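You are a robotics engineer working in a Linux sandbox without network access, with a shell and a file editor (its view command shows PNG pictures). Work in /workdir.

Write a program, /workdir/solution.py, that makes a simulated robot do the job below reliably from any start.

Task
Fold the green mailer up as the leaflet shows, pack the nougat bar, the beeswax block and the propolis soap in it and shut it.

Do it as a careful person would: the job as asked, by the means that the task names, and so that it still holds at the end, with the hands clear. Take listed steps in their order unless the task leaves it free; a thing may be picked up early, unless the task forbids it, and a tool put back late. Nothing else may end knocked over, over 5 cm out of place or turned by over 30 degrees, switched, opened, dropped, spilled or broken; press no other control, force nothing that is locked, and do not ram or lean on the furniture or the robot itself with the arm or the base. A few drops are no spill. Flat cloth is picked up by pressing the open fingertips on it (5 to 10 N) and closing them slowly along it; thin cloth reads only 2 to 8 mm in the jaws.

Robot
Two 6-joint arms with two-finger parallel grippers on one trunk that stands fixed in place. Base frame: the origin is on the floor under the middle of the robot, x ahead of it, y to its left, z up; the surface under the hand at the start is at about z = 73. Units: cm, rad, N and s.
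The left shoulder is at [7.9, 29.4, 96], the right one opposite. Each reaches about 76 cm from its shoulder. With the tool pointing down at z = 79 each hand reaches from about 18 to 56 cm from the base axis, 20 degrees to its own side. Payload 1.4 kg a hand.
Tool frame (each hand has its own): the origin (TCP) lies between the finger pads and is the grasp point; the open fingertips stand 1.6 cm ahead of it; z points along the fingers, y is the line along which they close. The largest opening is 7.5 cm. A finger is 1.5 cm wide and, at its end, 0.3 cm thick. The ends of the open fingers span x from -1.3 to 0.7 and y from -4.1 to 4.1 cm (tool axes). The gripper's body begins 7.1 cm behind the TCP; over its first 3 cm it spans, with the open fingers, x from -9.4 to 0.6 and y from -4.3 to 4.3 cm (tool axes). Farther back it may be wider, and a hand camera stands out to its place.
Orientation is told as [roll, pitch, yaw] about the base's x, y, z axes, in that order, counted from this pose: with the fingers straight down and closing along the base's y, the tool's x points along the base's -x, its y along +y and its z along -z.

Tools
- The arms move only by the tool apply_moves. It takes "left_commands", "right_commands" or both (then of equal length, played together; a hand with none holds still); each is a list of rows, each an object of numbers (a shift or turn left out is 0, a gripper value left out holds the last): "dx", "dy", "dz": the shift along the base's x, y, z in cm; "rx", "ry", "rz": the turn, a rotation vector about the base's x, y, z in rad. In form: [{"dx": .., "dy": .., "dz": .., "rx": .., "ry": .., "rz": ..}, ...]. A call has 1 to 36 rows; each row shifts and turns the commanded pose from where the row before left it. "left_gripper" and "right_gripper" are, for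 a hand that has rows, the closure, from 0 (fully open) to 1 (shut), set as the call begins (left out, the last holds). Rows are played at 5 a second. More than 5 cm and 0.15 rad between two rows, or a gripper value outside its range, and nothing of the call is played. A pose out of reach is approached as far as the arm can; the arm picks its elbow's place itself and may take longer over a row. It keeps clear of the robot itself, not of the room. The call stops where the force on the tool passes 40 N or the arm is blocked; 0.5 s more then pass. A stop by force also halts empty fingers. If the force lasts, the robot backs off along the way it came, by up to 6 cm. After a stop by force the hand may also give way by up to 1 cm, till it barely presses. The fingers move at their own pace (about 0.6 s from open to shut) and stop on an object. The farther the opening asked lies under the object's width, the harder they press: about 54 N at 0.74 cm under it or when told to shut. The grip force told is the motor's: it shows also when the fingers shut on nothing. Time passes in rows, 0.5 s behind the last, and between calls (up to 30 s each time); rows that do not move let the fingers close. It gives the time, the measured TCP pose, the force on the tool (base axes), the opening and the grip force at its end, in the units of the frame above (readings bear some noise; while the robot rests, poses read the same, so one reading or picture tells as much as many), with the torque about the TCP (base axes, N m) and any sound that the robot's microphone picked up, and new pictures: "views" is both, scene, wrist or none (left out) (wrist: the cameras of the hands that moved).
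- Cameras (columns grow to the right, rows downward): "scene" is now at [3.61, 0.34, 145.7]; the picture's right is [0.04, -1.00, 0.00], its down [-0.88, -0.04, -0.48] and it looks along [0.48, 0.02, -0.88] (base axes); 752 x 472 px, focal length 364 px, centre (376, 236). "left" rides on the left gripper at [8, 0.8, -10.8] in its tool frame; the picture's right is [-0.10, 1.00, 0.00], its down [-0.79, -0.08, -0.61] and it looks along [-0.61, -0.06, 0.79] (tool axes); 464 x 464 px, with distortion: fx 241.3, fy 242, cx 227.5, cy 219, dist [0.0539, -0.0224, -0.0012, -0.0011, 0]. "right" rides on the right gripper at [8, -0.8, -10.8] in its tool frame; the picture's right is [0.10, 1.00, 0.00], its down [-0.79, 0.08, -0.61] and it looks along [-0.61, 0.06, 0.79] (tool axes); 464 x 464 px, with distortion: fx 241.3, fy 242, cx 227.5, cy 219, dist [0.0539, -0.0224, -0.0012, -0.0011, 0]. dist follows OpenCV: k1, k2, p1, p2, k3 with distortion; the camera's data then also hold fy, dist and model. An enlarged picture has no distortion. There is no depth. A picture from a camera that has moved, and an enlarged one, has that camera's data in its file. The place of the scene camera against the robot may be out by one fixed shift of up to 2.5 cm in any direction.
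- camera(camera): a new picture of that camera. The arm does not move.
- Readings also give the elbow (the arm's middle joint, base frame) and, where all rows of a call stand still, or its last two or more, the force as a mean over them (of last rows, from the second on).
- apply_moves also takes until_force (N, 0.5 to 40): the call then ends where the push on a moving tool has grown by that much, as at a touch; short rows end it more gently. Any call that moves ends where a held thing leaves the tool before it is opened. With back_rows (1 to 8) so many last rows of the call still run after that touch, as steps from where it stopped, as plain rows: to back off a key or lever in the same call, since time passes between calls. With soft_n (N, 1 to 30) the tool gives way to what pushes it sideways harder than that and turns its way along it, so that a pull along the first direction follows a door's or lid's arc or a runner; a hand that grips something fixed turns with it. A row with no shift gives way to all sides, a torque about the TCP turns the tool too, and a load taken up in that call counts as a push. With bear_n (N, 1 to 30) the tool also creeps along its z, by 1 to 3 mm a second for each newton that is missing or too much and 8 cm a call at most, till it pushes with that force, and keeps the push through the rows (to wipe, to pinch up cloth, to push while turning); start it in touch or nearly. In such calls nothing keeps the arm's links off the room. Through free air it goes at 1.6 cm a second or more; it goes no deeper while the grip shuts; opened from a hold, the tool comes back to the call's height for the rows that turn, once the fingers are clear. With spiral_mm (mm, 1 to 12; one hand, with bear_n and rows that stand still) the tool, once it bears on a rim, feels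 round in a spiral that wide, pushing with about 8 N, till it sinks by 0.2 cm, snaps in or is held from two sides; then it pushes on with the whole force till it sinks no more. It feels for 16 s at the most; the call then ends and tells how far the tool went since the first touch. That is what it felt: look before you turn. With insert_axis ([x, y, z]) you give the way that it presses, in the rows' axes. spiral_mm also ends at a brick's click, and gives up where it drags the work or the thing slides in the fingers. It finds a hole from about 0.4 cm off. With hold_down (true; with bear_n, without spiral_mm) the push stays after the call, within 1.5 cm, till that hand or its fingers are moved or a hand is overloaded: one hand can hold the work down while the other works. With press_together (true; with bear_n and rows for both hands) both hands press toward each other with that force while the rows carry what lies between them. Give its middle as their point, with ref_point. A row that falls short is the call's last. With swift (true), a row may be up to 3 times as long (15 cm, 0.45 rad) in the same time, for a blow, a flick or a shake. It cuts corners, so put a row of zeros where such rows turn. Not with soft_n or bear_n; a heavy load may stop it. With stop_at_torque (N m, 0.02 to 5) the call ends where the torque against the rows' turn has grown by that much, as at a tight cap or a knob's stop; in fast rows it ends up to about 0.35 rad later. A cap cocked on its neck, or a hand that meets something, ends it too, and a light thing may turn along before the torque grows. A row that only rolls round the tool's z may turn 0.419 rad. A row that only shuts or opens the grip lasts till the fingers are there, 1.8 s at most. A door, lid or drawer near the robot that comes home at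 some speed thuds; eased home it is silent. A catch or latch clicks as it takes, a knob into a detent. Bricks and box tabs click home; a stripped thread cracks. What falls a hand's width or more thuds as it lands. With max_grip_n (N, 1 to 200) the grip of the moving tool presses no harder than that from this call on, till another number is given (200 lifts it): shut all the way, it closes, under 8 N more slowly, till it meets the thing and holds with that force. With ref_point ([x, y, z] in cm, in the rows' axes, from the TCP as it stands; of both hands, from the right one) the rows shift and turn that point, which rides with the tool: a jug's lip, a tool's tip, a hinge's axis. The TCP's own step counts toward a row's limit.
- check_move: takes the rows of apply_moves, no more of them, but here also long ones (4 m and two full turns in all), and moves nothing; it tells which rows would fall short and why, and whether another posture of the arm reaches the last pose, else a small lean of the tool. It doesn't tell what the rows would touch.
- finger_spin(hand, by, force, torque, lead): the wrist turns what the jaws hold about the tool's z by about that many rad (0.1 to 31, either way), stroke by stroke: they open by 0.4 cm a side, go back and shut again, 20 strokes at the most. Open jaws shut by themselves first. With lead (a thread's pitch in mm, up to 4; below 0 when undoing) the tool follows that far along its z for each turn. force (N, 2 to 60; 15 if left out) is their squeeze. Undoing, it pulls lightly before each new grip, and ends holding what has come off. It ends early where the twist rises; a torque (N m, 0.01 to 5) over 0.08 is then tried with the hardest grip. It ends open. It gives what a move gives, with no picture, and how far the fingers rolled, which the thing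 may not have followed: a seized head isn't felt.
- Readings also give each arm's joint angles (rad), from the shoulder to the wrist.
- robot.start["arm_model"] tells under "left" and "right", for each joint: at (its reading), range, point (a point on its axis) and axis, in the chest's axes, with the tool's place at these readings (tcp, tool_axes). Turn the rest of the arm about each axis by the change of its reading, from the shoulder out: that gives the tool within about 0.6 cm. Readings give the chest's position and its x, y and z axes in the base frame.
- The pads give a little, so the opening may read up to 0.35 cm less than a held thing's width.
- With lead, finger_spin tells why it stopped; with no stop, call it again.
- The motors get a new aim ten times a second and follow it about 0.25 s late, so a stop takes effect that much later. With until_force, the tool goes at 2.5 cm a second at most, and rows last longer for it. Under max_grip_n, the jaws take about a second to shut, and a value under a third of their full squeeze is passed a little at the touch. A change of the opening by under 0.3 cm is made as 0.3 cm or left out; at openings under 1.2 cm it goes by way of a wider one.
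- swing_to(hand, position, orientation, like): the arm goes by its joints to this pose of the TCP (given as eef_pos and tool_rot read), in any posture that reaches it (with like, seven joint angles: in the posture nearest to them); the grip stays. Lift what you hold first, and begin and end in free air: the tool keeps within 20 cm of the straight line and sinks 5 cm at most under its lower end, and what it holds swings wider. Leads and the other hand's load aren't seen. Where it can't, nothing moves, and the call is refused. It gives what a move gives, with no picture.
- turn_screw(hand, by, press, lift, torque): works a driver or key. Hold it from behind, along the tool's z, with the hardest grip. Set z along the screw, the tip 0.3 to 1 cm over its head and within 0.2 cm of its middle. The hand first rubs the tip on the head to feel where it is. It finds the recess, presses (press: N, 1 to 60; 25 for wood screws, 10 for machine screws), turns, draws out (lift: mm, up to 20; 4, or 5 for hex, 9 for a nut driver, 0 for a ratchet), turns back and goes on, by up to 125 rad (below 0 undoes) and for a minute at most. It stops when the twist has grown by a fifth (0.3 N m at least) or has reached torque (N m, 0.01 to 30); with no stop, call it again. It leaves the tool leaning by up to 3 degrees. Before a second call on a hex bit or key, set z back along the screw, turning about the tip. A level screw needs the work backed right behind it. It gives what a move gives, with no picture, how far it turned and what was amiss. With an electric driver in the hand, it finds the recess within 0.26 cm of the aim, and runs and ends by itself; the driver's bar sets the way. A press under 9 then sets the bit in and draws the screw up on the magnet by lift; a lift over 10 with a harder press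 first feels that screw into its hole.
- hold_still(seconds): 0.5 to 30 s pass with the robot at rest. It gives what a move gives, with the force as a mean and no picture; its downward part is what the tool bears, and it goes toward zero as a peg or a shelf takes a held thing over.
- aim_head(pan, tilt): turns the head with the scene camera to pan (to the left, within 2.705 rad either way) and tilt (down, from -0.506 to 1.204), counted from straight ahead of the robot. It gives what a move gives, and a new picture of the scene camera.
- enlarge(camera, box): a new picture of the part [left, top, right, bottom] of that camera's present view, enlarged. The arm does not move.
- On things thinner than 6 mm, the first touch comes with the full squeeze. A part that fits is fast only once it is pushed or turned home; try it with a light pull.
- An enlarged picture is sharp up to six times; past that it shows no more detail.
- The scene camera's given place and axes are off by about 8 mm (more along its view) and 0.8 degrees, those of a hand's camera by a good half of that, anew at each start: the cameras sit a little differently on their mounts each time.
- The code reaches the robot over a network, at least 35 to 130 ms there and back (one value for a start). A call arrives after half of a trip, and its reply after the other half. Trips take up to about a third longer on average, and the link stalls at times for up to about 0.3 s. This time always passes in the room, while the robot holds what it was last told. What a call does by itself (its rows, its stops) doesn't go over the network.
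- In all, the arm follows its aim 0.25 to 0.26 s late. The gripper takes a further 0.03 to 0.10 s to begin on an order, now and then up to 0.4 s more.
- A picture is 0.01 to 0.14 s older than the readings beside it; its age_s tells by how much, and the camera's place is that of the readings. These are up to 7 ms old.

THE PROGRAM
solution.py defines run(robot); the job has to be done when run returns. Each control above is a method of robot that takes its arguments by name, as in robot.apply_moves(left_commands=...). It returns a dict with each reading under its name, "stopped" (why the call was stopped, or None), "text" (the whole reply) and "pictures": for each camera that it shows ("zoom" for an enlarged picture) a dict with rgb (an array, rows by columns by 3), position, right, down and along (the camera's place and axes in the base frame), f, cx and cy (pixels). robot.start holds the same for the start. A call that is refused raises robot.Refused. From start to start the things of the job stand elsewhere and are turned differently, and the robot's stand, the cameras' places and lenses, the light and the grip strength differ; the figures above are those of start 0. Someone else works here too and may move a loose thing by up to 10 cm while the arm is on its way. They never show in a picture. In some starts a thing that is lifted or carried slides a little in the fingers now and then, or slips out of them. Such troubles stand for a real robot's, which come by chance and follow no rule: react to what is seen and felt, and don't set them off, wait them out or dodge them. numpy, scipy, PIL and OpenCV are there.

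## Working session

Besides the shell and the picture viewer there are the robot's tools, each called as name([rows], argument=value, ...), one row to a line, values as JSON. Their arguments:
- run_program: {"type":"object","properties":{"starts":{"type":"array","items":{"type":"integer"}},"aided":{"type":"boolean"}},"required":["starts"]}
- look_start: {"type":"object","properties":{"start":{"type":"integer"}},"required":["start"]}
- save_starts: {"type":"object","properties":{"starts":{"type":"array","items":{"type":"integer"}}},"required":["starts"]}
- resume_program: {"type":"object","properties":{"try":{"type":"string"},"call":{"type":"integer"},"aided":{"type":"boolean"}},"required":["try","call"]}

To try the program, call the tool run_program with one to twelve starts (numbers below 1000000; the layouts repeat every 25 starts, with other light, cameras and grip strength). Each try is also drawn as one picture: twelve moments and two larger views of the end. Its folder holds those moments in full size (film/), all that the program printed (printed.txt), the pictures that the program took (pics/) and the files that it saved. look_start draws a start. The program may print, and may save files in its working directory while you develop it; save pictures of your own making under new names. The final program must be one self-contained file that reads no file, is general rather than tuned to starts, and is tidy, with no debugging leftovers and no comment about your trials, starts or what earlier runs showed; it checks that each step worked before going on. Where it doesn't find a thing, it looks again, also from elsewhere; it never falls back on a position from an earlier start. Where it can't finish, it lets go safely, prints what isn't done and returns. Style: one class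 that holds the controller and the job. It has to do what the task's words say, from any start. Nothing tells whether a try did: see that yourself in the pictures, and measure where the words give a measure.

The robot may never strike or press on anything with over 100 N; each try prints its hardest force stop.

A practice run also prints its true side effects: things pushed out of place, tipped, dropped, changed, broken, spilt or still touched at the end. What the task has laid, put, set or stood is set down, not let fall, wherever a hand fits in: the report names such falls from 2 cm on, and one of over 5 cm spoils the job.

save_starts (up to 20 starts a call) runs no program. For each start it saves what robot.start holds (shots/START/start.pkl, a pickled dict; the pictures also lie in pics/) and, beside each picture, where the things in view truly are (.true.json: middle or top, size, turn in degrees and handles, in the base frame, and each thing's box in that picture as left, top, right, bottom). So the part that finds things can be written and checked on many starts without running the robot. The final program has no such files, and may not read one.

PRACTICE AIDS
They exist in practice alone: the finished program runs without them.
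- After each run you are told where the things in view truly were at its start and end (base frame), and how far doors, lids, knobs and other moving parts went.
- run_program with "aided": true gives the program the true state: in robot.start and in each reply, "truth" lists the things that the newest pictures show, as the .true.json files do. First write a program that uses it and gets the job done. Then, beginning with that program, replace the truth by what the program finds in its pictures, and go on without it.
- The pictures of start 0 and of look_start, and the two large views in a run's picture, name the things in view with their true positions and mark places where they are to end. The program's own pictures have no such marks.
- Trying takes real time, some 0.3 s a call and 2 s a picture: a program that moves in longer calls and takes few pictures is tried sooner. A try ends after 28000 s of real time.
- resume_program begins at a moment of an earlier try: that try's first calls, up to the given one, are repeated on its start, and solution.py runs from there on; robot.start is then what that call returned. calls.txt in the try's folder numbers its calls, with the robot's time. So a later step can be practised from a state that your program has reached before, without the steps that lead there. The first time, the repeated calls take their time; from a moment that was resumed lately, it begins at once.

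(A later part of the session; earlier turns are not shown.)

```bash
cd /workdir && cat src/d_goods.py src/x_dev.py; cat my/sum.py
```

```text
    # ---------------------------------------------------------- taking a good

    def locate_good(self, name):
        """Find a good from the head, or else with the hand cameras."""
        table = (43, 0), (58, 116)
        good = self.find_good(self.scene_view(), name, *table)
        if good is None:
            self.stand_aside()
            good = self.find_good(self.scene_view(), name, *table)
        for x, u in ((30, 22), (46, 30)):
            for side in SIDES:
                if good is None:
                    self.swing({side: self.at(side, u, 0, 14, 10, 0, -10, frame=table_frame(x, 0, -90))})
                    good = self.find_good(self.hand_view(side)[0], name, *table)
                    self.ready(side)
        if good is None:
            raise Failure(f"the {name} is not to be seen")
        self.goods[name] = good
        return good

    def grasp_pose(self, grasp, place, z=0.55, back=0.0):
        """The hand at a good's place (x, y, turn), drawn back along its fingers."""
        x, y, turn = place
        pose = self.at(grasp.side, -0.2, 0, z, grasp.pitch, grasp.roll, 0,
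                       frame=table_frame(x, y, grasp.side * turn - 90))
        return shifted(pose, back * pose.axes[:, 2] / pose.axes[2, 2])

    def grasps(self, good, for_packing):
        """The ways in which a hand can take the good, the best first."""
        ways = []
        for side, quarter, pitch, roll in product(SIDES, range(4), (15, 25, 5, 35, 45, -10, -20), (0, -10, 10)):
            width = good.size[0] if quarter % 2 else good.size[1]
            if width > 6 or for_packing and (quarter % 2 or roll or not 5 <= pitch <= 25):
                continue
            turn = wrap(side * (good.yaw + 90 * quarter + 90) + 90) - 90
            cost = (abs(pitch - 15) / 10 + abs(roll) / 2 + 4 * (quarter % 2) + abs(turn + 70) / 90
                    + max(0, side * good.y) / 2)
            ways.append((cost, Grasp(side, turn, pitch, roll, width)))
        for _, grasp in sorted(ways):
            poses = (self.grasp_pose(grasp, (good.x, good.y, grasp.turn), back=back) for back in (0, 5))
            if grasp.side * good.y < 14 and self.room(grasp.side, poses) > 5:
                yield grasp

    def choose_grasp(self, good, for_packing):
        """The best grasp that the arm can get to, if possible with room to spare toward the robot."""
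        grasps = list(islice(self.grasps(good, for_packing), 8))
        for spare, grasp in product((1.5, 0), grasps):
            side, place = grasp.side, (good.x - spare, good.y, grasp.turn)
            path = self.swing_path(side, self.grasp_pose(grasp, place, back=8))
            if self.reachable({side: path + [self.grasp_pose(grasp, place, back=back) for back in (4, 0)]}):
                return grasp
        return None

    def approach(self, name, for_packing):
        """Bring an open hand over the good and make sure with its camera where the good lies."""
        def lies_as_before(seen):
            return (np.hypot(seen.x - good.x, seen.y - good.y) < 2 and abs(wrap(seen.yaw - good.yaw, 180)) < 10
                    and seen.size == good.size)

        hidden = False
        for _ in range(4):
            good = self.goods[name]
            grasp = self.choose_grasp(good, for_packing)
            if grasp is None:
                return None
            side, place = grasp.side, (good.x, good.y, grasp.turn)
            path = self.swing_path(side, self.grasp_pose(grasp, place, back=8))
            self.move({side: path + [self.grasp_pose(grasp, place, back=4)]}, jaws=min(FULL_OPENING, grasp.width + 2.6),
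                      grip=FULL_GRIP, step=4)
            seen = self.find_good(self.hand_view(side)[0], name, (good.x, good.y), (28, 28))
            if seen is None and hidden:
                return grasp
            if seen is not None:
                self.goods[name] = seen
                if lies_as_before(seen):
                    return grasp._replace(turn=grasp.turn + side * wrap(seen.yaw - good.yaw, 180))
            self.move({side: self.grasp_pose(grasp, place, back=9)})
            self.ready(side)
            hidden = seen is None and lies_as_before(self.locate_good(name))
        raise Failure(f"the {name} is not where it was seen")

    def take(self, name, grasp):
        """Close the hand gently on the good and lift it a little."""
        side, good = grasp.side, self.goods[name]
        place = good.x, good.y, grasp.turn
        self.move({side: [self.grasp_pose(grasp, place, back=back) for back in (3.3, 0)]}, step=1, until_force=16)
        self.set_jaws(side, 0, GENTLE_GRIP, rows=7)
        if abs(self.read(side, "width") - grasp.width) > 0.6:
            raise Failure(f"the {name} is not squarely in the jaws")
        self.held = grasp, place
        self.move({side: self.grasp_pose(grasp, place, back=2.5)}, step=1.5, carrying=True)

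    def release(self, play):
        grasp, _ = self.held
        self.held = None
        self.set_jaws(grasp.side, min(FULL_OPENING, grasp.width + play))

    def put_back(self):
        """Return a good that is still in the hand to where it was taken."""
        grasp, place = self.held
        side, pose = grasp.side, self.true_pose(grasp.side)
        if self.read(side, "width") > grasp.width - 0.7:
            u, _, z = self.tip(side)
            height = 6.8 if u < 16 else 3
            self.move({side: shifted(pose, UP * (height - z))})
            self.swing({side: self.grasp_pose(grasp, place, height)})
            self.move({side: self.grasp_pose(grasp, place, 0.65)}, step=1)
        self.release(2)

    def carry_good(self, name, grasp, path, step=3.0):
        self.move({grasp.side: path}, step=step, carrying=True)
        if self.read(grasp.side, "width") < grasp.width - 0.7:
            raise Failure(f"the {name} has slipped from the fingers")

    # ---------------------------------------------------- clearing the table

    def swept_points(self):
        """Where the blank lies now and will pass on its way to the work place."""
        start = self.box_place()
        places = [start + (self.sideways_place() - start) * [min(1, 2 * share), min(1, 2 * share), share]
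                  for share in np.linspace(0, 1, 7)]
        return np.vstack([self.edges({**self.box, **dict(zip(PLACE, place))}, self.chest)[0][::3, :2]
                          for place in places])

    def out_of_the_way(self, x, y, size):
        return abs(y) > 34 and np.linalg.norm(self.swept_points() - [x, y], axis=1).min() > size[0] / 2 + 2.5

    def parking_path(self, name, grasp):
        """The way for a held good to free wood beside the work place."""
        good, side = self.goods[name], grasp.side
        start = np.array([good.x, good.y, grasp.turn])
        others = [other for key, other in self.goods.items() if key != name]
        spots = sorted(product(range(31, 50, 3), range(37, 50, 3)), key=lambda spot: abs(spot[0] - 40) + spot[1])
        for x, u in spots:
            y = -side * u
            crowded = any(np.hypot(x - other.x, y - other.y) < (good.size[0] + other.size[0]) / 2 + 3.5
                          for other in others)
            if crowded or x < self.home - 3 and x < self.table_edge + 5 or not self.out_of_the_way(x, y, good.size):
                continue
            for turn in (-75, -110, -40, -150):
                places = [start + ([x, y, turn] - start) * share for share in np.linspace(0, 1, 6)[1:]]
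                path = [self.grasp_pose(grasp, place, back=2.5) for place in places]
                path.append(self.grasp_pose(grasp, places[-1], 0.65))
                if self.room(side, path) > 4 and self.reachable({side: path}):
                    return path, good._replace(x=x, y=y, yaw=good.yaw + side * (turn - grasp.turn))
        raise Failure(f"there is no free place for the {name}")

    def park(self, name):
        """Lay the good beside the work place, where a hand can take it well."""
        grasp = self.approach(name, for_packing=False)
        if grasp is None:
            raise Failure(f"the {name} is out of reach")
        side = grasp.side
        path, parked = self.parking_path(name, grasp)
        self.take(name, grasp)
        self.carry_good(name, grasp, path[:-1])
        self.carry_good(name, grasp, path[-1:], step=0.8)
        self.goods[name] = parked
        self.release(2)
        self.withdraw(side, 8)
        self.ready(side)

    def clear_table(self):
        for name in GOODS:
            self.locate_good(name)

        def well_placed(name):
            good = self.goods[name]
            return self.out_of_the_way(good.x, good.y, good.size) and any(self.grasps(good, for_packing=True))

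        for name in sorted(GOODS, key=lambda name: -abs(self.goods[name].y)):
            self.repeat(lambda: self.park(name), lambda: well_placed(name), lambda: self.locate_good(name), tries=5)


import sys,pickle,base64,zlib,time,traceback
def P_(*a):
    with open('log.txt','a') as f: print(' '.join(map(str,a)).replace(', ',','),file=f)
def r_(a,n=1): return np.round(np.asarray(a,float),n).tolist()
TN={'front':'front wall','back':'back wall','lid':'lid','flap':'tuck flap'}; AB={'front':'F','back':'B','lid':'L','flap':'T'}
for h_ in ('left','right'):
    for a_,b_,c_ in (('front ear','front ear','fe'),('back ear','back ear','be'),('outer','outer wall','o'),('top','wall top','t'),('inner','inner wall','i'),('wing','lid wing','w')):
        TN[f'{h_} {a_}']=f'{h_} {b_}'; AB[f'{h_} {a_}']=h_[0].upper()+c_
class Rec:
    def __init__(s,rb,n): s.rb=rb; s.n=n; s.tr={}; s.fresh=set(); s.Refused=rb.Refused; s.start=rb.start; s.note(rb.start); s.t=0
    def note(s,r):
        if r.get('truth'):
            s.fresh={t['name'].replace('green mailer ','') for t in r['truth']}
            for t in r['truth']: s.tr[t['name'].replace('green mailer ','')]=t
        s.t=r.get('t',getattr(s,'t',0))
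    def __getattr__(s,n):
        def f(**k):
            s.n+=1; r=getattr(s.rb,n)(**k); s.note(r)
            for h in ('left','right'):
                if k.get(h+'_gripper',1)<.95 and r[h+'_width']<7.5*(1-k[h+'_gripper'])-.45: P_('  WIDTH',s.n,who(),h,round(7.5*(1-k[h+'_gripper']),2),r[h+'_width'],r[h+'_grasp_force'],len(k[h+'_commands']),[(a,b) for a,b in r.items() if a not in s.start and a not in ('pictures','truth','text','stopped')])
            if r.get('heard'): P_('  heard',r['heard'],who())
            if n=='apply_moves' and (r['stopped'] or 'short by' in r['text']): P_('  STOP',s.n,who(),r['stopped'],[v for k,v in r.items() if 'short by' in str(v)+k and k!='text'])
            return r
        return f
def who():
    f=sys._getframe(1)
    while f and (f.f_code.co_name in ('f','move','go','swing','set_jaws','play','look','check_place','<lambda>','ready','find_good','best_place','both','jaws_at','overfold','carry_good','look_at_walls','look_for_blank','look_at_ends','look_at_open_lid','attempt','release','reach_exactly','straddle','pinch_side','cage_side') ): f=f.f_back
    return f'{f.f_code.co_name}:{f.f_lineno}'
class Dev(MailerJob):
    def truth(s,ranges=()):
        tr=s.robot.tr; m=tr.get('green mailer')
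        if not m: return ' '.join(f"{AB[k]}={s.box[k]:.0f}" for k in ranges)
        o=f"d{r_([s.box['x']-m['centre'][0],s.box['y']-m['centre'][1],wrap(s.box['yaw']-m['yaw'])])}"+(f" t{m['tilt']}" if m['tilt'] else '')
        for k,n in TN.items():
            if n in s.robot.fresh:
                v=tr[n]['now']
                if k in ranges: o+=f" {AB[k]}={s.box[k]:.0f}/{v:.0f}"
                elif abs(v-s.box[k])>7: o+=f" {AB[k]}({s.box[k]:.0f}/{v:.0f})"
            elif k in ranges: o+=f" {AB[k]}={s.box[k]:.0f}"
        return o
    def track(s,view,box,ranges):
        t=time.process_time(); b,f=super().track(view,box,ranges); s.fit=f; s.cpu=time.process_time()-t
        if SAVE: np.savez_compressed(f'view{s.robot.n}.npz',green=view.green.astype(np.float16),meta=np.array([dict(place=view.place,axes=view.axes,lens=view.lens,box=box,ranges=ranges,res=b,tr=s.robot.tr,fresh=s.robot.fresh)]))
        return b,f
    def look(s,ranges=None,**e):
        super().look(ranges,**e); P_(f' L{s.robot.n}',who(),r_(s.box_place()),f'{s.fit:.2f}',s.truth(ranges or ()))
    def look_from_side(s,**e):
        super().look_from_side(**e); P_('  side',s.truth(('lid','flap')))
    def find_good(s,view,name,*a,**k):
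        g=super().find_good(view,name,*a,**k); t=s.robot.tr.get(name)
        P_(f' G{s.robot.n}',who(),name[:3],g and r_(g[:3]),'EDGE' if g and g.size[1]<2 else '',t and (f"d{r_([g.x-t['centre'][0],g.y-t['centre'][1],wrap(g.yaw-t['yaw'],180)])}" if g else t['centre']),t and t['tilt'] or '')
        return g
    def move(s,paths,*a,**k):
        super().move(paths,*a,**k); w=who()
        for side in paths:
            q=s.joints(side); lim=np.array(s.arms[side]['range'])[JOINTS]; m=np.minimum(q-lim[:,0],lim[:,1]-q)/RAD
            if m.min()<1: P_('  limit',w,HAND[side],m.argmin(),r_(m.min()))
        if w.split(':')[0] in TRACE:
            if TRUTH:
                s.robot.camera(camera='scene'); fr=set(s.robot.fresh)
                for c in ('right','left'):
                    if any(TN[k] not in fr for k in TRUTH): s.robot.camera(camera=c); fr|=s.robot.fresh
                s.robot.fresh=fr
            P_(f'  {s.robot.n}',w,*(f"{HAND[d][0]}{r_(s.tip(d))} e{r_(s.frame.axes.T@(s.true_pose(d).place-s.aim[d].place)*[d,1,1])} F{np.round(s.frame.axes.T@s.read(d,'contact_force')*[d,1,1]).astype(int).tolist()} w{s.read(d,'width'):.1f}" for d in paths),
               *((f"{AB[k]}={s.robot.tr[TN[k]]['now']:.0f}" for k in TRUTH if TN[k] in s.robot.fresh)))
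    def ready(s,*sides,**k):
        super().ready(*sides,**k)
        for d in sides:
            p=s.read_pose(d); e=[np.linalg.norm(p.place-s.sent[d].place),np.linalg.norm(rotation_vector(p.axes@s.sent[d].axes.T))/RAD]
            if e[0]>.8 or e[1]>2: P_('  DESYNC',s.robot.n,who(),HAND[d],r_(e,2))
    def walls(s,tag):
        if not s.robot.tr: return
        fr=set()
        for c in ('scene','right','left'):
            if not {'front wall','back wall'}<=fr: s.robot.camera(camera=c); fr|=s.robot.fresh
        P_('  WALLS',s.robot.n,tag,*(f"{AB[k]}={s.robot.tr[TN[k]]['now']:.1f}" for k in ('front','back','right top') if TN[k] in fr),'t',s.robot.tr['green mailer']['tilt'])
    def right_wall(s,side,end):
        super().right_wall(side,end); s.walls('righted')
    def push_tab_home(s,*a):
        r=super().push_tab_home(*a); s.walls('pushed'); return r
    def roll_side(s,side):
        super().roll_side(side); s.walls('rolled')
    def solve_errors(s):
        t=time.process_time(); super().solve_errors(); P_(' cal',len(s.sightings[-1][1]),f'{time.process_time()-t:.1f}s',*(r_(s.arm_error[d][:6]/RAD) for d in SIDES),'touch',[r_((lambda p,a,_:(p+s.arm_error[d][6:9]+a@[.15,0,FINGERTIP])[2]-TABLE)(*s.forward(d,q+s.arm_error[d][:6])),2) for d,q in s.touches])
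    def let_go(s):
        P_(' LET GO',s.robot.n,repr(sys.exc_info()[1]))
        if HALT: s.robot.enlarge(camera='scene',box=[230,150,520,340]); P_(s.truth()); raise SystemExit_()
        super().let_go()
    def stages(s):
        def wrapped(f):
            def g():
                P_(f'== {f.__name__} call {s.robot.n} t {s.robot.t}')
                st={k:v for k,v in s.__dict__.items() if k not in ('robot','overview','panels','panel_map') and not k.startswith('edge_')}
                st['reading']={k:v for k,v in s.reading.items() if k not in ('pictures','truth')}
                if s.overview: st['overview']=s.overview._replace(colour=None,green=np.zeros(s.overview.green.shape,np.uint8))
                open(f'state_{f.__name__}_{s.robot.n}.txt','w').write(base64.b64encode(zlib.compress(pickle.dumps((s.robot.n,plain(st))))).decode())
                if f.__name__==STOP: raise SystemExit_()
                f()
            return g
        L=super().stages(); names=[f.__name__ for f in L]
        return [wrapped(f) for f in L[names.index(FROM) if FROM else 0:]]
class SystemExit_(Exception): pass
def plain(o):
    if hasattr(o,'_fields'): return ('@',type(o).__name__,[plain(x) for x in o])
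    if isinstance(o,dict): return {k:plain(v) for k,v in o.items()}
    if isinstance(o,(list,tuple)): return type(o)(plain(x) for x in o)
    return o
def rich(o):
    if isinstance(o,tuple) and len(o)==3 and isinstance(o[0],str) and o[0]=='@': return globals()[o[1]](*map(rich,o[2]))
    if isinstance(o,dict): return {k:rich(v) for k,v in o.items()}
    if isinstance(o,(list,tuple)): return type(o)(rich(x) for x in o)
    return o
def run(robot):
    if STATE:
        n,st=pickle.loads(zlib.decompress(base64.b64decode(STATE))); st=rich(st); rec=Rec(robot,n)
        rec.start={**st['reading'],**st['arms0']}; j=Dev(rec); j.__dict__.update(st); j.opening={d:j.read(d,'width') for d in SIDES}
    else: j=Dev(Rec(robot,0)); j.arms0={k:robot.start[k] for k in ('arm_model','chest position')}
    try: j.work()
    except SystemExit_: pass
    except Exception: P_(traceback.format_exc()[-900:])
    P_('END',j.robot.n,j.robot.t,len(j.todo))
    if j.robot.tr: j.robot.camera(camera='scene'); P_(' '.join(f"{AB[k]}={j.robot.tr[n]['now']:.0f}" for k,n in TN.items() if n in j.robot.fresh))
import sys,glob,re
for d in sorted(glob.glob(f'/workdir/runs/{sys.argv[1]}_*')):
    L=open(d+'/log.txt').read().split('\n'); st=''; out=[]; w=[]
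    for l in L:
        if l.startswith('=='): st=l.split()[1]+'@'+l.split()[3]; continue
        if 'WALLS' in l:
            m=dict(re.findall(r'(F|B)=([\d.]+)',l))
            if 'pushed' in l or ('righted' in l and float(m.get('F',0))>80): w.append(l.split()[2][0]+m.get('F','-')+'/'+m.get('B','-'))
            continue
        if 'heard' in l and 'click' in l: w.append('!'); continue
        if re.search('LET GO|STOP|limit|DESYNC|heard|Error|WIDTH',l):
            if 'held thing' in l and 'LET' not in l: continue
            l=re.sub(r"stopped in row \d+ |the force on the tool passed its limit at|\(the readings.*|None \[.row \d+ \(row \d+: |\(1 is at the shoulder\)|Failure|a move was stopped|the arm would | and [\d.]+ rad.*",'',l.strip())
            if out and out[-1][0]==st and re.sub(r'[\d.]+','',out[-1][1])==re.sub(r'[\d.]+','',l[:80]): continue
            out.append((st,l[:80]))
    e=[i for i,l in enumerate(L) if l.startswith('END')]
    print('#',d.split('/')[-1],L[e[0]] if e else 'no end',' '.join(re.findall(r'\b(?:[LT]|Rt|Lt)=\S+',L[e[0]+1])) if e else '',' '.join(w))
    last=None
    for s,l in out[:int(sys.argv[2]) if len(sys.argv)>2 else 8]:
        print('  ',s if s!=last else '',l); last=s
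```

```bash
cd /workdir && cat src/e_fold.py
```

```text
    # ------------------------------------------------- moving the flat blank

    def box_place(self):
        return np.array([self.box[key] for key in PLACE])

    def sideways_place(self):
        """The place at which the front wall faces one hand and the lid the other."""
        return np.array([self.home, 0, self.box["yaw"] - wrap(self.box["yaw"], 180)])

    def drag_poses(self, side, track, away, cam):
        """A fingertip's way down onto the blank and along a track, led by the friction."""
        frames = [table_frame(x, y, -90) for x, y, _ in track]
        poses = [self.at(side, 0, 0, z, 20, away, cam, frame=frames[0]) for z in (5, 1.2)]
        for frame, heading in zip(frames, [np.zeros(3), *np.diff(track, axis=0)]):
            pull = frame.axes.T @ heading * [side, 1, 0] / max(np.linalg.norm(heading), 0.2)
            poses.append(self.at(side, 0, 0, 0.1, 20, away, cam, push=7 * (0.65 * pull - UP), frame=frame))
        return poses

    def drag_paths(self, start, end):
        """Paths on which two fingertips slide the blank from one place to the other, or None."""
        frames = [table_frame(*(start + (end - start) * share)) for share in np.linspace(0, 1, 9)]
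        tracks = [np.array([self.point(*spot, frame) for frame in frames]) for spot in DRAG_SPOTS]
        pairs = [pair for pair in permutations(tracks, 2) if (pair[1] - pair[0])[:, 1].min() > 12.5]

        def cost(pair):
            strain = sum(np.hypot(track[:, 0] - 40, (track[:, 1] + 12 * side) / 2).max() ** 2
                         for side, track in zip(SIDES, pair))
            return np.sqrt(strain) + 3000 / np.linalg.norm(pair[1][0] - pair[0][0]) ** 2

        for pair in sorted(pairs, key=cost)[:8]:
            paths = {}
            for side, track in zip(SIDES, pair):
                trailing = np.clip(1.5 * (track[-1, 0] - track[0, 0]) - 8, -18, 5)
                for away in (trailing, trailing - 10, trailing - 20):
                    poses = self.drag_poses(side, track, away, -45 if track[:, 0].min() < 33 else -80)
                    if self.room(side, [poses[0], poses[2], poses[-1]]) > 4:
                        paths[side] = poses
                        break
            if len(paths) == 2 and self.reachable(
                    {side: [*self.swing_path(side, poses[0]), *poses[2::2], shifted(poses[-1], [-1, 0, 1])]
                     for side, poses in paths.items()}):
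                return paths
        return None

    def drag_blank(self):
        """One stroke toward the sideways place."""
        start = self.box_place()
        way = self.sideways_place() - start
        way[2] /= max(1, np.ceil(abs(way[2]) / 48))
        paths = self.drag_paths(start, start + way) or self.drag_paths(start, start + way / 2)
        if paths is None:
            raise Failure("the blank is out of reach")
        self.swing({side: poses[0] for side, poses in paths.items()}, jaws=0, grip=FULL_GRIP)
        self.check_place(1.5)
        self.move({side: poses[1] for side, poses in paths.items()})
        self.move({side: poses[2] for side, poses in paths.items()}, step=0.6)
        self.touches += [(side, self.joints(side)) for side in SIDES]
        self.move({side: poses[3:] for side, poses in paths.items()}, step=1.2)
        for _ in range(2):
            lags = {side: np.clip(poses[-1].place - self.true_pose(side).place, -1, 1) for side, poses in paths.items()}
            self.move({side: shifted(self.aim[side], lag * [1, 1, 0]) for side, lag in lags.items()}, step=0.8)
        self.lift_off(*SIDES)
        self.ready(*SIDES)
        self.look_for_blank()

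    def look_for_blank(self):
        self.find_mailer()
        self.look()

    def lies_sideways(self, slack=1.0):
        return (np.abs(self.sideways_place() - self.box_place()) < slack * np.array([1.8, 2, 6])).all()

    def lay_sideways(self, slack=1.0):
        self.repeat(self.drag_blank, lambda: self.lies_sideways(slack), self.look_for_blank, tries=8)
        self.front_side = RIGHT if abs(wrap(self.box["yaw"])) < 90 else LEFT
        self.update_frame()

    # ---------------------------------------------------- front and back wall

    def press_down(self, side, u, out, push):
        """Hold the card down with the closed fingertips."""
        self.go(side, (u, FOLD_LINE, 3.5, out), (u, FOLD_LINE, 1.2, out), jaws=0)
        self.go(side, (u, FOLD_LINE, 0.1, out, 0, -90, 0, (0, 0, -3)), step=0.7)
        self.go(side, (u, FOLD_LINE, 0.1, out, 0, -90, 0, push), step=1)

    def lift_off(self, *sides):
        """Take the load off the fingertips, then raise them."""
        rest = {side: self.true_pose(side) for side in sides}
        self.move({side: [shifted(pose, UP * z) for z in (0.3, 3.5)] for side, pose in rest.items()}, step=1.2)

    @staticmethod
    def behind_wall(angle, radius, out, stiffness=0):
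        """The waypoint of a fingertip that folds the wall on its side of the sideways blank."""
        force, bearing = stiffness * (0.47 * angle + 5) * RAD / radius, min(angle, 140)
        return (HALF_DEPTH + radius * cos(angle) + 0.15 * sin(angle), FOLD_LINE,
                0.08 + radius * sin(angle) - 0.15 * cos(angle), out, 0, -90, 0,
                (-force * sin(bearing), 0, force * cos(bearing)))

    def lift_front_edge(self, depth):
        """Push a finger pad against the front edge and raise it, so that the back crease keeps a bend."""
        side = self.front_side

        def pad(u, v, z, force=0.0, angle=0):
            return u, FOLD_LINE + v, z, 8.5, 0, -90, -1.5, (-force * cos(angle), 0, -force * sin(angle))

        def lifted(angle, force=7.5, radius=14.05):
            return pad(radius * cos(angle) - HALF_DEPTH, 0, radius * sin(angle), force, angle * 0.6)

        self.go(side, pad(10.3, 1, 3), pad(10.3, 1, 1.4), jaws=3)
        self.go(side, pad(10.3, 1, -depth), pad(9.4, -0.6, -depth, 2.5), pad(9.4, 0.4, -depth, 5),
                pad(9.4, 0, -depth, 7.5), step=0.6)
        self.go(side, pad(9.4, 0, 0.7, 7.5), rows=8)
        self.go(side, lifted(10), step=0.6)
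        self.go(side, lifted(20), lifted(32), lifted(44), step=1.2)
        u, _, z = self.tip(side)
        if np.hypot(u + 1.5 + HALF_DEPTH, z) < 13:
            self.go(side, pad(11, 0, 8))
            return False
        self.go(side, lifted(30), lifted(20, 5), lifted(18, 0, 16.5), step=1.5)
        return True

    def fold_front_wall(self):
        self.lay_sideways(slack=2)
        hand, holder = self.front_side, -self.front_side
        self.swing({holder: self.at(holder, 8, FOLD_LINE, 7, 20)}, jaws=0, grip=FULL_GRIP)
        self.press_down(holder, 7, 20, (-3, 0, -18))
        self.check_place(1.5)
        self.swing({hand: self.at(hand, 11, FOLD_LINE, 6, 8)})
        if not any(self.lift_front_edge(depth) for depth in (0.2, 0.4, 0.05)):
            raise Failure("the front edge does not come up")
        self.go(hand, (11, FOLD_LINE, 2, 55), (7.3, FOLD_LINE, 1, 55), jaws=0)
        self.lift_off(holder)
        self.press_down(holder, 0, 25, (-5, 0, -20))
        for angles in ((45, 70, 90), (110, 128), (142,), (152,)):
            self.go(hand, *(self.behind_wall(angle, 3.6, np.interp(angle, (45, 110), (55, 40)), 12)
                            for angle in angles), step=1)
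        self.go(hand, *(self.behind_wall(angle, radius, 40)
                        for angle, radius in ((130, 3.6), (100, 3.6), (70, 4), (55, 6), (60, 9))), step=1.5)
        self.ready(hand)
        self.look({"front": (0, 90), "back": (0, 30)}, front=70, back=14)
        self.lift_off(holder)
        self.go(holder, (12, FOLD_LINE, 9, 35), (25, FOLD_LINE, 9, 45))

    def fold_back_wall(self):
        hand, holder = -self.front_side, self.front_side
        if not self.lies_sideways(slack=2):
            self.carry_box(holder, (5.25, -1, 1.8, 18, 0, -90), self.sideways_place())
            self.ready(holder)
            self.look()
        self.swing({hand: self.at(hand, 26, FOLD_LINE, 9, 55), holder: self.at(holder, 6, FOLD_LINE, 10, 25)},
                   jaws=0, grip=FULL_GRIP)
        self.go(holder, (2, FOLD_LINE, 7, 25))
        self.press_down(holder, 0, 25, (-3, 0, -14))
        self.check_place(1.5, {"back": (0, 60)})
        self.go(hand, (25, FOLD_LINE, 2.6, 60), (17.5, FOLD_LINE, 2.4, 60))
        for arc in (((35, 12.5), (55, 12), (60, 8), (68, 4.2)), ((90, 3.7), (110, 3.7), (128, 3.7)),
                    ((142, 3.7),), ((152, 3.7),)):
            self.go(hand, *(self.behind_wall(angle, radius, np.interp(angle, (70, 110), (60, 48)), 16)
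                            for angle, radius in arc), step=1.5)
        self.go(hand, *(self.behind_wall(angle, radius, 50)
                        for angle, radius in ((130, 3.7), (100, 3.7), (70, 4), (45, 5), (25, 9))), step=1.5)
        self.go(hand, (20, FOLD_LINE, 6, 40), (28, FOLD_LINE, 12, 20))
        self.lift_off(holder)
        self.go(holder, (3, FOLD_LINE, 9, 25), (16, FOLD_LINE, 12, 20))
        self.look({"back": (0, 90), "lid": (-45, 10), "front": (40, 90)}, back=68, lid=-18)

    def look_at_ends(self):
        self.look({"front": (0, 90), "back": (0, 90), "lid": (-45, 10)})

    def fold_ends(self):
        self.repeat(self.fold_front_wall, lambda: self.box["front"] > 50, self.look_at_ends)
        self.repeat(self.fold_back_wall, lambda: self.box["back"] > 50, self.look_at_ends)

    def carry_box(self, side, grip, goal):
        """Take the box by its front wall at the waypoint `grip` and set it down at the goal."""
        start, (u, v, z, *slant) = self.box_place(), grip
        goal = start + wrap(goal - start)

        def poses(share, lift=0.0):
            x, y, yaw = start + (goal - start) * share
            return self.at(side, u, v, z + lift, *slant, frame=table_frame(x, y, yaw - 90 * self.front_side))

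        def above(pose, z):
            return shifted(pose, z * pose.axes[:, 2] / pose.axes[2, 2])

        self.swing({side: above(poses(0), 8)}, jaws=3, grip=FULL_GRIP)
        self.move({side: [above(poses(0), 5), poses(0)]})
        self.set_jaws(side, 0, 30, rows=4)
        self.move({side: [poses(share, 0.3) for share in np.linspace(0, 1, 9)[1:]] + [poses(1)]}, carrying=True)
        self.set_jaws(side, 2.5)
        self.move({side: above(poses(1), 8)})
        self.box.update(zip(PLACE, goal))

    def turn_box(self):
        """One stroke that turns the front wall toward the robot."""
        side, (_, _, yaw) = self.front_side, self.box_place()
        first_half = abs(wrap(yaw + 90)) > 55
        grip = (5.25, -1, 1.8, 18, 0, -90) if first_half else (5.25, 3, 1.8, 18, 0, 90)
        self.carry_box(side, grip, np.array([self.home, 0, 35 * side * first_half - 90]))
        self.go(side, (12, 0, 12, 18, 0, -20 if first_half else 70))
        self.look()

    def face_front(self):
        self.repeat(self.turn_box, lambda: abs(wrap(self.box["yaw"] + 90)) < 8, self.look, tries=4)
        self.ready(*SIDES)
        self.front_side = 0
        self.look_at_ends()

    def centre_box(self, slack=(1.5, 2.5, 7)):
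        """Bring the box back to the work place if it has strayed."""
        def carry():
            side = RIGHT if self.box["y"] < 0 else LEFT
            self.ready(-side)
            self.carry_box(side, self.on_front_wall(self.box["front"], 2.9), goal)
            self.go(side, (14, -5, 12, 30, 0, 0))
            self.ready(side)
            self.look()

        goal = np.array([self.home, 0, -90])
        self.repeat(carry, lambda: (np.abs(wrap(goal - self.box_place())) < slack).all(), self.look)

    # ---------------------------------------------------- ears and side walls

    @staticmethod
    def on_front_wall(angle, radius=1.6):
        """The waypoint of a hand that holds the front wall from above."""
        return 3.6 + (radius - 1.6) * 0.62, -HALF_DEPTH - radius * cos(angle), 0.08 + radius * sin(angle), 32, angle - 90, 0

    def take_front_wall(self, side):
        angle = self.box["front"]
        self.swing({side: self.at(side, *self.on_front_wall(angle, 11))}, jaws=3, grip=FULL_GRIP)
        self.go(side, self.on_front_wall(angle, 6), self.on_front_wall(angle))
        self.set_jaws(side, 0, rows=4)
        self.go(side, self.on_front_wall(HELD_WALL), rows=2)
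        self.check_place(1.5, front=HELD_WALL)

    def leave_front_wall(self, side, angle=HELD_WALL):
        self.set_jaws(side, 3)
        self.go(side, self.on_front_wall(angle, 10))

    def fold_ear(self, side, end):
        """Sweep the front (-1) or back (+1) ear inward with the closed fingers."""
        wall = self.box["back" if end > 0 else "front"]

        def behind(angle, radius=3.1):
            depth = radius * sin(angle) - 0.35 * cos(angle)
            return (8 + radius * cos(angle) + 0.35 * sin(angle), end * (HALF_DEPTH + 1.8 * cos(wall) - depth * sin(wall)),
                    0.08 + 1.8 * sin(wall) + depth * cos(wall), 50, 0, 0)

        self.swing({side: self.at(side, 16, end * 7, 8, 50, 0, 0)}, jaws=0)
        self.go(side, (14, end * 7, 2, 50, 0, 0), behind(-15))
        self.go(side, *map(behind, (30, 60, 90, 115, 135, 150)), step=1.3)
        self.go(side, behind(120), behind(85, 3.3), behind(55, 4), (14, end * 2, 5, 50, 0, 0), step=1.5)

    def fold_ears(self, side):
        ears = {end: f"{HAND[side]} {name} ear" for end, name in ((-1, "front"), (1, "back"))}
        for _ in range(3):
            unfolded = [end for end, ear in ears.items() if self.box[ear] < 52]
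            if not unfolded:
                return
            for end in unfolded:
                self.fold_ear(side, end)
            self.go(side, (20, 0, 8, 50, 0, -20))
            self.look({"back": (45, 90), **dict.fromkeys(ears.values(), (0, 100))}, **dict.fromkeys(ears.values(), 70))
        if min(self.box[ear] for ear in ears.values()) < 45:
            raise Failure(f"the {HAND[side]} ears do not stay in")

    def raise_side(self, side):
        """Tilt the box by its front wall, get the fingers under the side wall and crease it."""
        v, outer, level = -1.8, f"{HAND[side]} outer", self.at(-side, *self.on_front_wall(HELD_WALL))
        tilted = swung(level, self.point(-side * 8.32, 0, 0), self.frame.axes[:, 1], -side * 8)
        for _ in range(3):
            self.swing({side: self.at(side, 21, v, 7, 60)}, jaws=0)
            self.move({-side: tilted})
            self.go(side, (21, v, 4, 60), (20, v, 1.5, 60), (16, v, 1.5, 60))
            self.move({-side: level, side: self.at(side, 15, v, 3.6, 60)}, rows=3)
            self.go(side, (12, v, 6.4, 60), (8.3, v, 7.5, 50), step=1.5)
            self.go(side, (13, v, 6.4, 60), (18, v, 4.5, 60), (20, v, 6, 55), (23, v, 11, 40))
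            self.look({outer: (0, 90)}, **{outer: 40})
            if self.box[outer] > 20:
                return
        raise Failure(f"the {HAND[side]} side wall does not stay raised")

    def look_at_walls(self):
        ranges = {"front": (45, 95), "back": (45, 95)}
        for hand in HAND.values():
            ranges.update({f"{hand} front ear": (0, 100), f"{hand} back ear": (0, 100), f"{hand} outer": (0, 90)})
        self.look(ranges)

    def fold_ears_and_sides(self):
        def folded(side, with_wall):
            hand = HAND[side]
            return (min(self.box[f"{hand} front ear"], self.box[f"{hand} back ear"]) > 45
                    and (not with_wall or self.box[f"{hand} outer"] > 14))

        def fold(side, with_wall):
            self.centre_box()
            self.take_front_wall(-side)
            self.fold_ears(side)
            if with_wall:
                self.raise_side(side)
            self.leave_front_wall(-side)
            self.ready(*SIDES)
            self.look_at_walls()

        for step in ((RIGHT, False), (LEFT, True), (RIGHT, True)):
            self.repeat(lambda: fold(*step), lambda: folded(*step), self.look_at_walls)

    @staticmethod
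    def side_at(side, outer, top, inner, ears):
        hand = HAND[side]
        return {f"{hand} outer": outer, f"{hand} top": top, f"{hand} inner": inner,
                f"{hand} front ear": ears, f"{hand} back ear": ears}

    def straddle(self, side, outer, inner, away):
        """Put the fingertips at two places (u, z) on either side of the rolling wall."""
        du, dz = np.subtract(inner, outer)
        opening = np.hypot(du, dz)
        self.go(side, (outer[0], 0, outer[1], np.arctan2(dz, -du) / RAD, away, -90, -opening / 2),
                jaws=opening, rows=4)

    def stand_side_up(self, side):
        """Get under the side wall and raise it, which also pushes the ears in."""
        self.swing({side: self.at(side, 21, 0, 10, 45)}, jaws=0, grip=FULL_GRIP)
        self.go(side, (20.5, 0, 1.5, 60), (15.5, 0, 1.4, 60))
        self.go(side, (12.6, 0, 1.4, 60), (11.2, 0, 2.5, 60), (10, 0, 3.6, 60), (9.1, 0, 4.3, 60), step=0.7)
        for outer, inner in (((9.6, 3.4), (8.6, 5.2)), ((10, 3.1), (8.2, 6.5)), ((10.3, 2.8), (7.7, 7.6))):
            self.straddle(side, outer, inner, 0)

    def roll_side(self, side):
        """Roll the inner wall over the ears. Were the outer wall to lean in, the ears would be wedged away."""
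        self.box.update(self.side_at(side, 45, 40, 55, 70))
        for fingers in (((9.3, 2.6), (5.8, 7), 0), ((9, 2.2), (5.4, 5.2), -11), ((8.8, 1.9), (5.5, 3.4), -22),
                        ((8.6, 1.3), (5.2, 1.7), -22)):
            self.straddle(side, *fingers)
        self.cage_side(side)

    def cage_side(self, side):
        """Keep the rolled wall loosely between the fingertips, with the wrist out of the other arm's way."""
        self.straddle(side, (8.65, 1), (5.85, 1.65), -22)

    def pinch_side(self, side, out=0, away=-22):
        self.go(side, (7.95, 0, 1.7, out, away), jaws=0, grip=FULL_GRIP, rows=4)
        if self.read(side, "width") < 0.55:
            raise Failure(f"the {HAND[side]} side wall is not in the jaws")

    def right_wall(self, side, end):
        """Take the front (-1) or back (+1) ear and push it down till its wall meets the other, rolled side."""
        def on_ear(wall):
            return (end * (HALF_DEPTH + height * cos(wall) - reach * sin(wall)),
                    0.15 + height * sin(wall) + reach * cos(wall), 0, end * (84 - wall) + lean)

        def turned_in(wall, force):
            crease = self.frame.axes @ [0, end * cos(wall), sin(wall)]
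            return swung(self.at(side, 8, *on_ear(wall), push=(0, 0, -force)),
                         self.point(side * 8, end * HALF_DEPTH, 0), crease, -side * end * 5)

        # The hand leans further than the other one, or the wrists would meet; its camera stays off the table.
        start = self.box["back" if end > 0 else "front"]
        reach, height, lean = (2.8, 1.6, -36) if end > 0 else (3.4, 1.9, max(-42, 32 - start))
        v, z, _, away = grip = on_ear(start)
        self.go(side, (9, v + (6.5 - z) * np.tan(away * RAD), 6.5, 4, away), (8.7, *grip), jaws=4.6, grip=FULL_GRIP)
        self.go(side, (8.1, *grip), jaws=0, rows=4)
        self.move({side: turned_in(82, 8)}, rows=3)
        self.attempt(lambda: self.move({side: [turned_in(90, 12), turned_in(99, 13)]}, rows=3))
        at_stop = self.true_pose(side)._replace(wrench=turned_in(90, 5).wrench)
        self.move({side: at_stop}, rows=3)
        # There the wall leans in a little and would catch the side's top.
        self.move({side: swung(at_stop, self.point(0, end * HALF_DEPTH, 0.15), self.frame.axes[:, 0], -end * 2.2)}, rows=3)

    def step_back(self, side, opening):
        """Open the jaws round a side wall or an ear and draw them off."""
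        self.move({side: self.true_pose(side)}, rows=2)
        self.set_jaws(side, opening)
        self.withdraw(side, (7 - self.tip(side)[2]) / -self.aim[side].axes[2, 2], 5)
        self.go(side, (14, -4, 10, 20, -20, -50))

    def square_walls(self, side):
        """The free hand sets the back wall upright, then the front wall. A pinch on the ears keeps them so."""
        helper = -side
        self.look({"front": (55, 95), "back": (50, 95)}, **self.side_at(side, 90, 75, 85, 90))
        self.right_wall(helper, 1)
        self.pinch_side(side, out=2)
        self.step_back(helper, 1.6)
        self.look({"front": (55, 95)}, back=91, **self.side_at(side, 90, 65, 115, 90))
        self.right_wall(helper, -1)
        self.step_back(helper, 1.6)

    def push_tab_home(self, side):
        """Tilt the pinching hand inward, so that its inner pad drags the inner wall down. True if the tab clicks."""
        def tilted(tilt, torque, force=17):
            pose = self.at(side, u, v, z, -tilt, -22, push=(0, 0, -force))
            return pose._replace(wrench=pose.wrench - np.r_[0, 0, 0, side * torque * self.frame.axes[:, 1]])

        u, v, z = self.tip(side)
        self.heard.clear()
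        self.move({side: tilted(0, 0)}, rows=2)
        self.attempt(lambda: self.move({side: [tilted(4, 140), tilted(8, 230), tilted(12, 260), tilted(15, 280)]}, rows=3))
        # Tilting back under the grip would draw the tab out again.
        self.move({side: tilted(14, 110, 9)}, rows=2)
        self.move({side: [tilted(10, 0, 0), self.at(side, 7.6, 0, 1.7, 0, -22)]}, jaws=3.4, rows=1)
        return any("click" in sound for sound in self.heard)

    def lock_side(self, side):
        helper, first = -side, not self.locked
        self.centre_box()
        if first:
            self.take_front_wall(helper)
        else:
            self.swing({helper: self.at(helper, 8.5, -5.4, 8.2, 4, -40)}, jaws=3.6, grip=FULL_GRIP)
            self.go(helper, (7.95, 0, 1.7, 0, -40))
            self.pinch_side(helper, away=-40)
            self.check_place(1.5)
        self.stand_side_up(side)
        if first:
            self.go(helper, self.on_front_wall(83), rows=3)
        self.roll_side(side)
        if first:
            self.leave_front_wall(helper, 83)
            self.go(helper, (14, -3, 10, 20, -20, -50))
        else:
            self.step_back(helper, 3.6)
        for _ in range(2):
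            if first:
                self.square_walls(side)
            else:
                self.pinch_side(side)
            if self.push_tab_home(side):
                break
            self.cage_side(side)
        else:
            raise Failure(f"the {HAND[side]} side wall did not click")
        self.locked.add(side)
        self.step_back(side, 6)
        self.ready(*SIDES)
        self.look_at_sides()

    def look_at_sides(self):
        """See which side walls stay locked: only these keep the front and the back wall upright."""
        ranges = {"front": (50, 95), "back": (50, 95), "lid": (-45, 20)}
        for side, hand in HAND.items():
            if side in self.locked:
                self.box.update(self.side_at(side, 90, 90, 90, 90), front=90, back=90)
            else:
                ranges[f"{hand} outer"] = (0, 90)
        self.look(ranges)
        if min(self.box["front"], self.box["back"]) < 78:
            self.locked.clear()
        elif self.locked:
            self.box.update(front=90, back=90)

    def seat_sides(self):
        """Press both rolled walls fully down."""
        def both(u, z, force=0):
            return {side: self.at(side, u, -0.5, z, 55, push=(0.2 * force, 0, -force)) for side in SIDES}

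        self.swing(both(10, 10), jaws=0, grip=FULL_GRIP)
        self.move(both(6.8, 6.2))
        self.move(both(6.8, 4.9, 16), rows=4)
        self.lift_off(*SIDES)
        self.ready(*SIDES)
        self.look()

    def lock_sides(self):
        def lock_next():
            self.lock_side(LEFT if self.locked else RIGHT)

        self.repeat(lock_next, lambda: len(self.locked) == 2, self.look_at_sides, tries=6)
        self.attempt(self.seat_sides)
        self.home = LID_PLACE
        self.todo.remove("fold the mailer")
```

```bash
cd /workdir && grep -n "def " src/c_vision.py && sed -n '/def look(/,/def find_mailer/p' src/c_vision.py | head -60; sed -n '/def calibrate/,/def find_good/p' src/c_vision.py | head -150
```

```text
3:    def view(self, picture, place, axes):
14:    def given_pose(picture):
18:    def scene_camera(self, given, error):
21:    def hand_camera(self, side, given, error):
27:    def scene_view(self, top_left=None, bottom_right=None):
43:    def hand_view(self, side):
51:    def project(view, points):
65:    def pixel_values(image, pixels):
68:    def from_above(self, view, image, corner, shape, cell, height=0.0):
76:    def shadow(view, polygons, corner, shape, cell, height=0.0):
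86:    def card_or_wood(view):
92:    def sample_blank(self):
112:    def panel_under(self, flat):
116:    def placements(self, box):
129:    def outlines(self, box):
132:    def edges(self, box, eye, chosen=slice(None), thickness=CARD):
141:    def card_on_rays(self, box, eye, points):
150:    def visible_edges(self, view, box):
167:    def match_edges(self, view, box, reach, beyond):
179:    def agreement(self, view, box):
186:    def cut_edges_seen(self, view, lines, box):
192:    def search_mailer(self, view, box, yaws, corner, shape, cell):
208:    def refine(self, view, box, keys, reaches):
215:            def misses(change):
229:    def find_mailer(self):
238:    def note_backdrop(self):
246:    def mailer_view(self):
251:    def track(self, view, box, ranges):
263:        def score(box):
268:        def scanned(box, key, values):
271:        def matched(box, reach):
277:        def settled(box):
291:    def look(self, ranges=None, **expected):
305:    def update_frame(self):
311:    def block_outline(x, y, yaw, size):
319:    def marked(view, name):
333:    def block_fits(self, view, marked, near, extent, cell, yaws):
353:    def find_good(self, view, name, middle, extent, least=0.6):
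355:        def refined(good):
369:    def locate_camera(self, view, reaches):
371:        def moved(change):
381:            def misses(change):
391:    def roughly_aligned(self, view):
401:            def values(image, offset):
411:    def sighting(self, camera, given, view, reaches):
422:    def solve_errors(self):
428:        def misses(values):
459:    def calibrate(self, stations):
    def look(self, ranges=None, **expected):
        """See where the mailer is and how the named creases stand."""
        self.box.update(expected)
        box, fitted = self.track(self.mailer_view(), self.box, ranges or {})
        if fitted < 0.78:
            if fitted < 0.6:
                self.find_mailer()
            else:
                self.attempt(self.find_mailer)
            elsewhere, fitted_there = self.track(self.mailer_view(), self.box, ranges or {})
            box = elsewhere if fitted_there > fitted + 0.1 else box
        self.box = box
        self.update_frame()

    def update_frame(self):
        self.frame = table_frame(self.box["x"], self.box["y"], self.box["yaw"] - 90 * self.front_side)

    # -------------------------------------------------------------- the goods

    @staticmethod
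    def block_outline(x, y, yaw, size):
        """The faces of a block that lies on the table."""
        ring = np.array([(1, 1, 0), (-1, 1, 0), (-1, -1, 0), (1, -1, 0)]) * (np.array(size) / 2 - 0.05)
        low = ring @ rotation(UP * yaw * RAD).T + [x, y, TABLE]
        high = low + UP * size[2]
        return [high] + [np.array([low[k], low[k - 1], high[k - 1], high[k]]) for k in range(4)]

    @staticmethod
    def marked(view, name):
        """+1 where the picture has the good's colour, about 0 on the hands, -1 elsewhere."""
        noise, alike = np.float32([0.04, 0.09]), np.zeros(view.green.shape, np.uint8)
        for *colour, darkest in TINTS[name]:
            seen, wanted = view.colour[..., :2] / noise, colour / noise
            share = seen @ wanted / (wanted @ wanted)
            stray = np.linalg.norm(seen - share[..., None] * wanted, axis=2)
            alike |= ((share > 0.55) & (stray < 3.2 * np.maximum(share, 1)) & (view.colour[..., 2] > darkest)
                      & (view.green < 0.7))
        # Drop specks, and fill in the print.
        alike = cv2.morphologyEx(cv2.medianBlur(alike, 3), cv2.MORPH_CLOSE, np.ones((7, 7)))
        hand = (view.colour[..., 1] > 0.3) & (view.colour[..., 2] < -0.25) & (view.green < 0.65)
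        return np.where(alike, 1.0, np.where(hand, -0.05, -1.0))

    def block_fits(self, view, marked, near, extent, cell, yaws):
        """The places round a good's at which its outline fits the marks, the best first."""
        span, middle, height = int(15 / cell) | 1, np.array(near[:2]), near.size[2] / 2
        corner, shape = middle - np.divide(extent, 2), tuple(int(side / cell) + span for side in extent)
        seen = self.from_above(view, marked, corner - span // 2 * cell, shape, cell, height)
        masks, scores = [], []
        for yaw in near.yaw + yaws:
            mask = self.shadow(view, self.block_outline(*middle, yaw, near.size), middle - span // 2 * cell,
                               (span, span), cell, height)
            rim = cv2.dilate(mask, np.ones((int(2.4 / cell) | 1,) * 2)) - mask
            masks.append(mask)
            scores.append(cv2.matchTemplate(seen, mask, cv2.TM_CCORR)
                          - cv2.matchTemplate(np.maximum(seen, 0), rim, cv2.TM_CCORR))
        scores, apart = np.array(scores), span // 2
        while scores.max() > -np.inf:
            k, row, column = best = np.unravel_index(scores.argmax(), scores.shape)
            good = Good(*(corner + np.array([row, column]) * cell), near.yaw + yaws[k], near.size)
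            yield Fit(good, scores[best], scores[best] / max(masks[k].sum(), 1))
    def calibrate(self, stations):
        """Take pictures of the flat blank with all cameras and fit the errors of arms and cameras."""
        for _ in range(3):
            self.look()
            before = np.array([self.box[key] for key in PLACE])
            view = self.mailer_view()
            sightings = self.sighting("scene", self.scene_given, view, (6, 3, 2))
            x, y, _ = self.point(0, 5, 0, table_frame(*before))
            frame = table_frame(np.clip(x, 37, 43), np.clip(y, -6, 6), -90)
            for station in stations:
                self.swing({side: self.at(side, *station, frame=frame) for side in SIDES}, jaws=0)
                for side in SIDES:
                    view, given = self.hand_view(side)
                    sightings += self.sighting(side, given, self.roughly_aligned(view), (20, 12, 6, 3))
            self.ready(*SIDES)
            self.look()
            lay_still = np.abs(wrap(before - [self.box[key] for key in ("x", "y", "yaw")])).max() < 0.7
            cameras = [sighting[0] for sighting in sightings]
            if lay_still and "scene" in cameras and min(map(cameras.count, SIDES)) >= len(stations) - 2:
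                self.sightings.append((before, sightings))
                self.solve_errors()
                return
        raise Failure("the hand cameras do not make out the blank")
```

```bash
cd /workdir && ls runs | tail -30 | tr '\n' ' '; grep -E "^ L|cal|==" runs/147_start113/log.txt | cut -c1-150 | awk 'NR%2==0 || /cal|==/' | head -60
```

```text
128_start103 129_start103 130_start103 131_start103 132_start103 133_start103 134_start103 135_start101 135_start102 135_start104 135_start106 135_start110 135_start120 136_start102 137_start106 138_start106 139_start106 140_start120 141_start120 142_start120 143_start104 144_start104 145_start104 146_start104 147_start104 147_start108 147_start111 147_start113 147_start114 147_start115 == survey call 0 t 0
 L4 calibrate:841 [45.3,10.8,-35.1] 0.97 d[2.1,0.4,-0.1]
 L25 calibrate:853 [45.3,10.8,-35.1] 0.97 d[2.1,0.4,-0.1]
 cal 13 0.8s [-0.5,0.4,-0.4,0.1,0.4,-0.6] [0.4,-0.6,0.7,-4.0,1.0,0.4] touch []
== clear_table call 25 t 27.2
== lay_sideways call 53 t 69.2
 L65 drag_blank:1099 [43.1,4.2,-21.9] 1.00 d[0.9,-0.2,-0.9]
 L77 drag_blank:1099 [41.5,2.0,-10.6] 1.00 d[0.9,-0.2,-0.6]
 L89 drag_blank:1099 [40.4,0.6,-2.3] 1.00 d[0.9,-0.1,-0.3]
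== recalibrate call 89 t 113.6
 L90 calibrate:841 [40.4,0.6,-2.3] 0.99 d[0.9,-0.1,-0.3]
 L108 calibrate:853 [40.4,0.6,-2.3] 0.99 d[0.9,-0.1,-0.3]
 cal 11 1.4s [-0.4,0.2,0.1,-0.1,0.5,-0.6] [0.4,-0.8,1.0,-4.2,1.0,0.4] touch [0.1,0.19,0.08,0.11,0.06,0.04]
== fold_ends call 108 t 133.1
 L113 fold_front_wall:1162 [40.3,0.6,-2.3] 1.00 d[0.8,-0.1,-0.3]
 L140 fold_back_wall:1189 [40.2,0.5,-2.4] 1.00 d[0.7,-0.2,-0.4] B=15/14
== face_front call 150 t 199.4
 L166 turn_box:1236 [40.2,0.0,-90.0] 0.99 d[0.8,-0.2,-1.0]
== fold_ears_and_sides call 168 t 231.7
 L183 fold_ears:1299 [40.2,0.2,-89.5] 1.00 d[0.7,-0.2,-0.5] B=58/59 Rfe=74/72 Rbe=70
 L192 take_front_wall:1270 [40.3,0.5,-90.1] 0.99 d[0.8,-0.1,-1.1] t1
 L209 raise_side:1314 [40.5,-0.1,-91.7] 0.99 d[0.8,-0.1,-0.7] t1 Lo=41/40
 L218 take_front_wall:1270 [40.5,-0.3,-91.7] 0.99 d[0.8,-0.1,-0.7] t1
 L229 fold:1339 [40.5,-0.3,-91.8] 0.99 d[0.7,-0.2,-0.8] F=74 B=58 Lfe=73/72 Lbe=66/66 Lo=40/40 Rfe=72/72 Rbe=68/68 Ro=41/40
== lock_sides call 229 t 335.0
 L234 take_front_wall:1270 [40.6,-0.4,-92.1] 0.99 d[0.8,-0.1,-1.1] t1
 L264 square_walls:1420 [40.9,-0.7,-91.2] 0.97 d[0.9,-0.4,-0.2] t1 F=79/78 Lfe(73/66) Lo(40/33)
 L292 lock_side:1448 [40.6,-0.1,-90.6] 0.99 d[0.8,-0.2,-0.6] Lfe(73/82) Lbe(66/82)
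 L328 seat_sides:1497 [41.4,-1.3,-90.5] 0.98 d[0.8,-0.1,-0.5]
== pack_goods call 328 t 470.1
 L338 carry:1252 [39.4,-0.1,-90.4] 0.98 d[0.8,-0.2,-0.4]
 L371 pack:1554 [39.4,0.0,-92.7] 0.94 d[0.8,-0.2,-0.7]
== crease_lid call 387 t 564.6
 L415 fold_lid_parts:1625 [39.5,-0.0,-93.4] 0.83 d[0.8,-0.1,-0.4] L=-9/-12 T=54/50 Lw=66/66 Rw=69/68
== shut_lid call 415 t 626.4
 L416 close:1762 [39.5,-0.0,-93.5] 0.83 d[0.8,-0.1,-0.5] L=-9/-12 T=54/50 Lw=66/66 Rw=69/68
 L425 lower_lid:1675 [39.5,-0.3,-93.9] 0.69 d[0.7,-0.3,-0.9] L=26/26 T(72/79) Rw(85/74)
 L453 close:1762 [33.7,-0.2,-96.1] 0.68 d[0.7,-0.1,-0.1] L=8/8 T=75/73 Lw=69/69 Rw=70/69
 L470 lower_lid:1669 [38.4,0.3,-89.7] 0.75 d[0.8,-0.2,-0.7]
 LET GO 476 Failure('the lid did not come down')
 L489 close:1762 [38.5,0.1,-89.7] 0.78 d[0.8,-0.2,-0.7] L=7/8 T=75/73 Lw=70/69 Rw=73/72
 L498 lower_lid:1675 [38.5,-0.0,-89.8] 0.69 d[0.8,-0.3,-0.8] L=17/18 T(72/92) Rw(85/72)
 L510 look_from_side:1642 [38.6,0.1,-89.7] 0.74 d[0.9,-0.2,-0.7] T(66/73) Lw(92/69) Rw(85/72)
 L514 lower_lid:1669 [38.5,0.1,-89.6] 0.78 d[0.8,-0.2,-0.6]
 LET GO 520 Failure('the lid did not come down')
 L533 close:1762 [38.6,0.1,-89.8] 0.78 d[0.8,-0.1,-0.8] L=8/8 T=75/73 Lw=70/69 Rw=73/72
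 L542 lower_lid:1675 [38.6,-0.1,-90.1] 0.70 d[0.8,-0.3,-1.1] L=17/18 T(72/92) Rw(85/72)
 L554 look_from_side:1642 [38.6,0.0,-90.2] 0.72 d[0.8,-0.2,-0.2] T(60/73) Lw(92/69) Rw(85/72)
```

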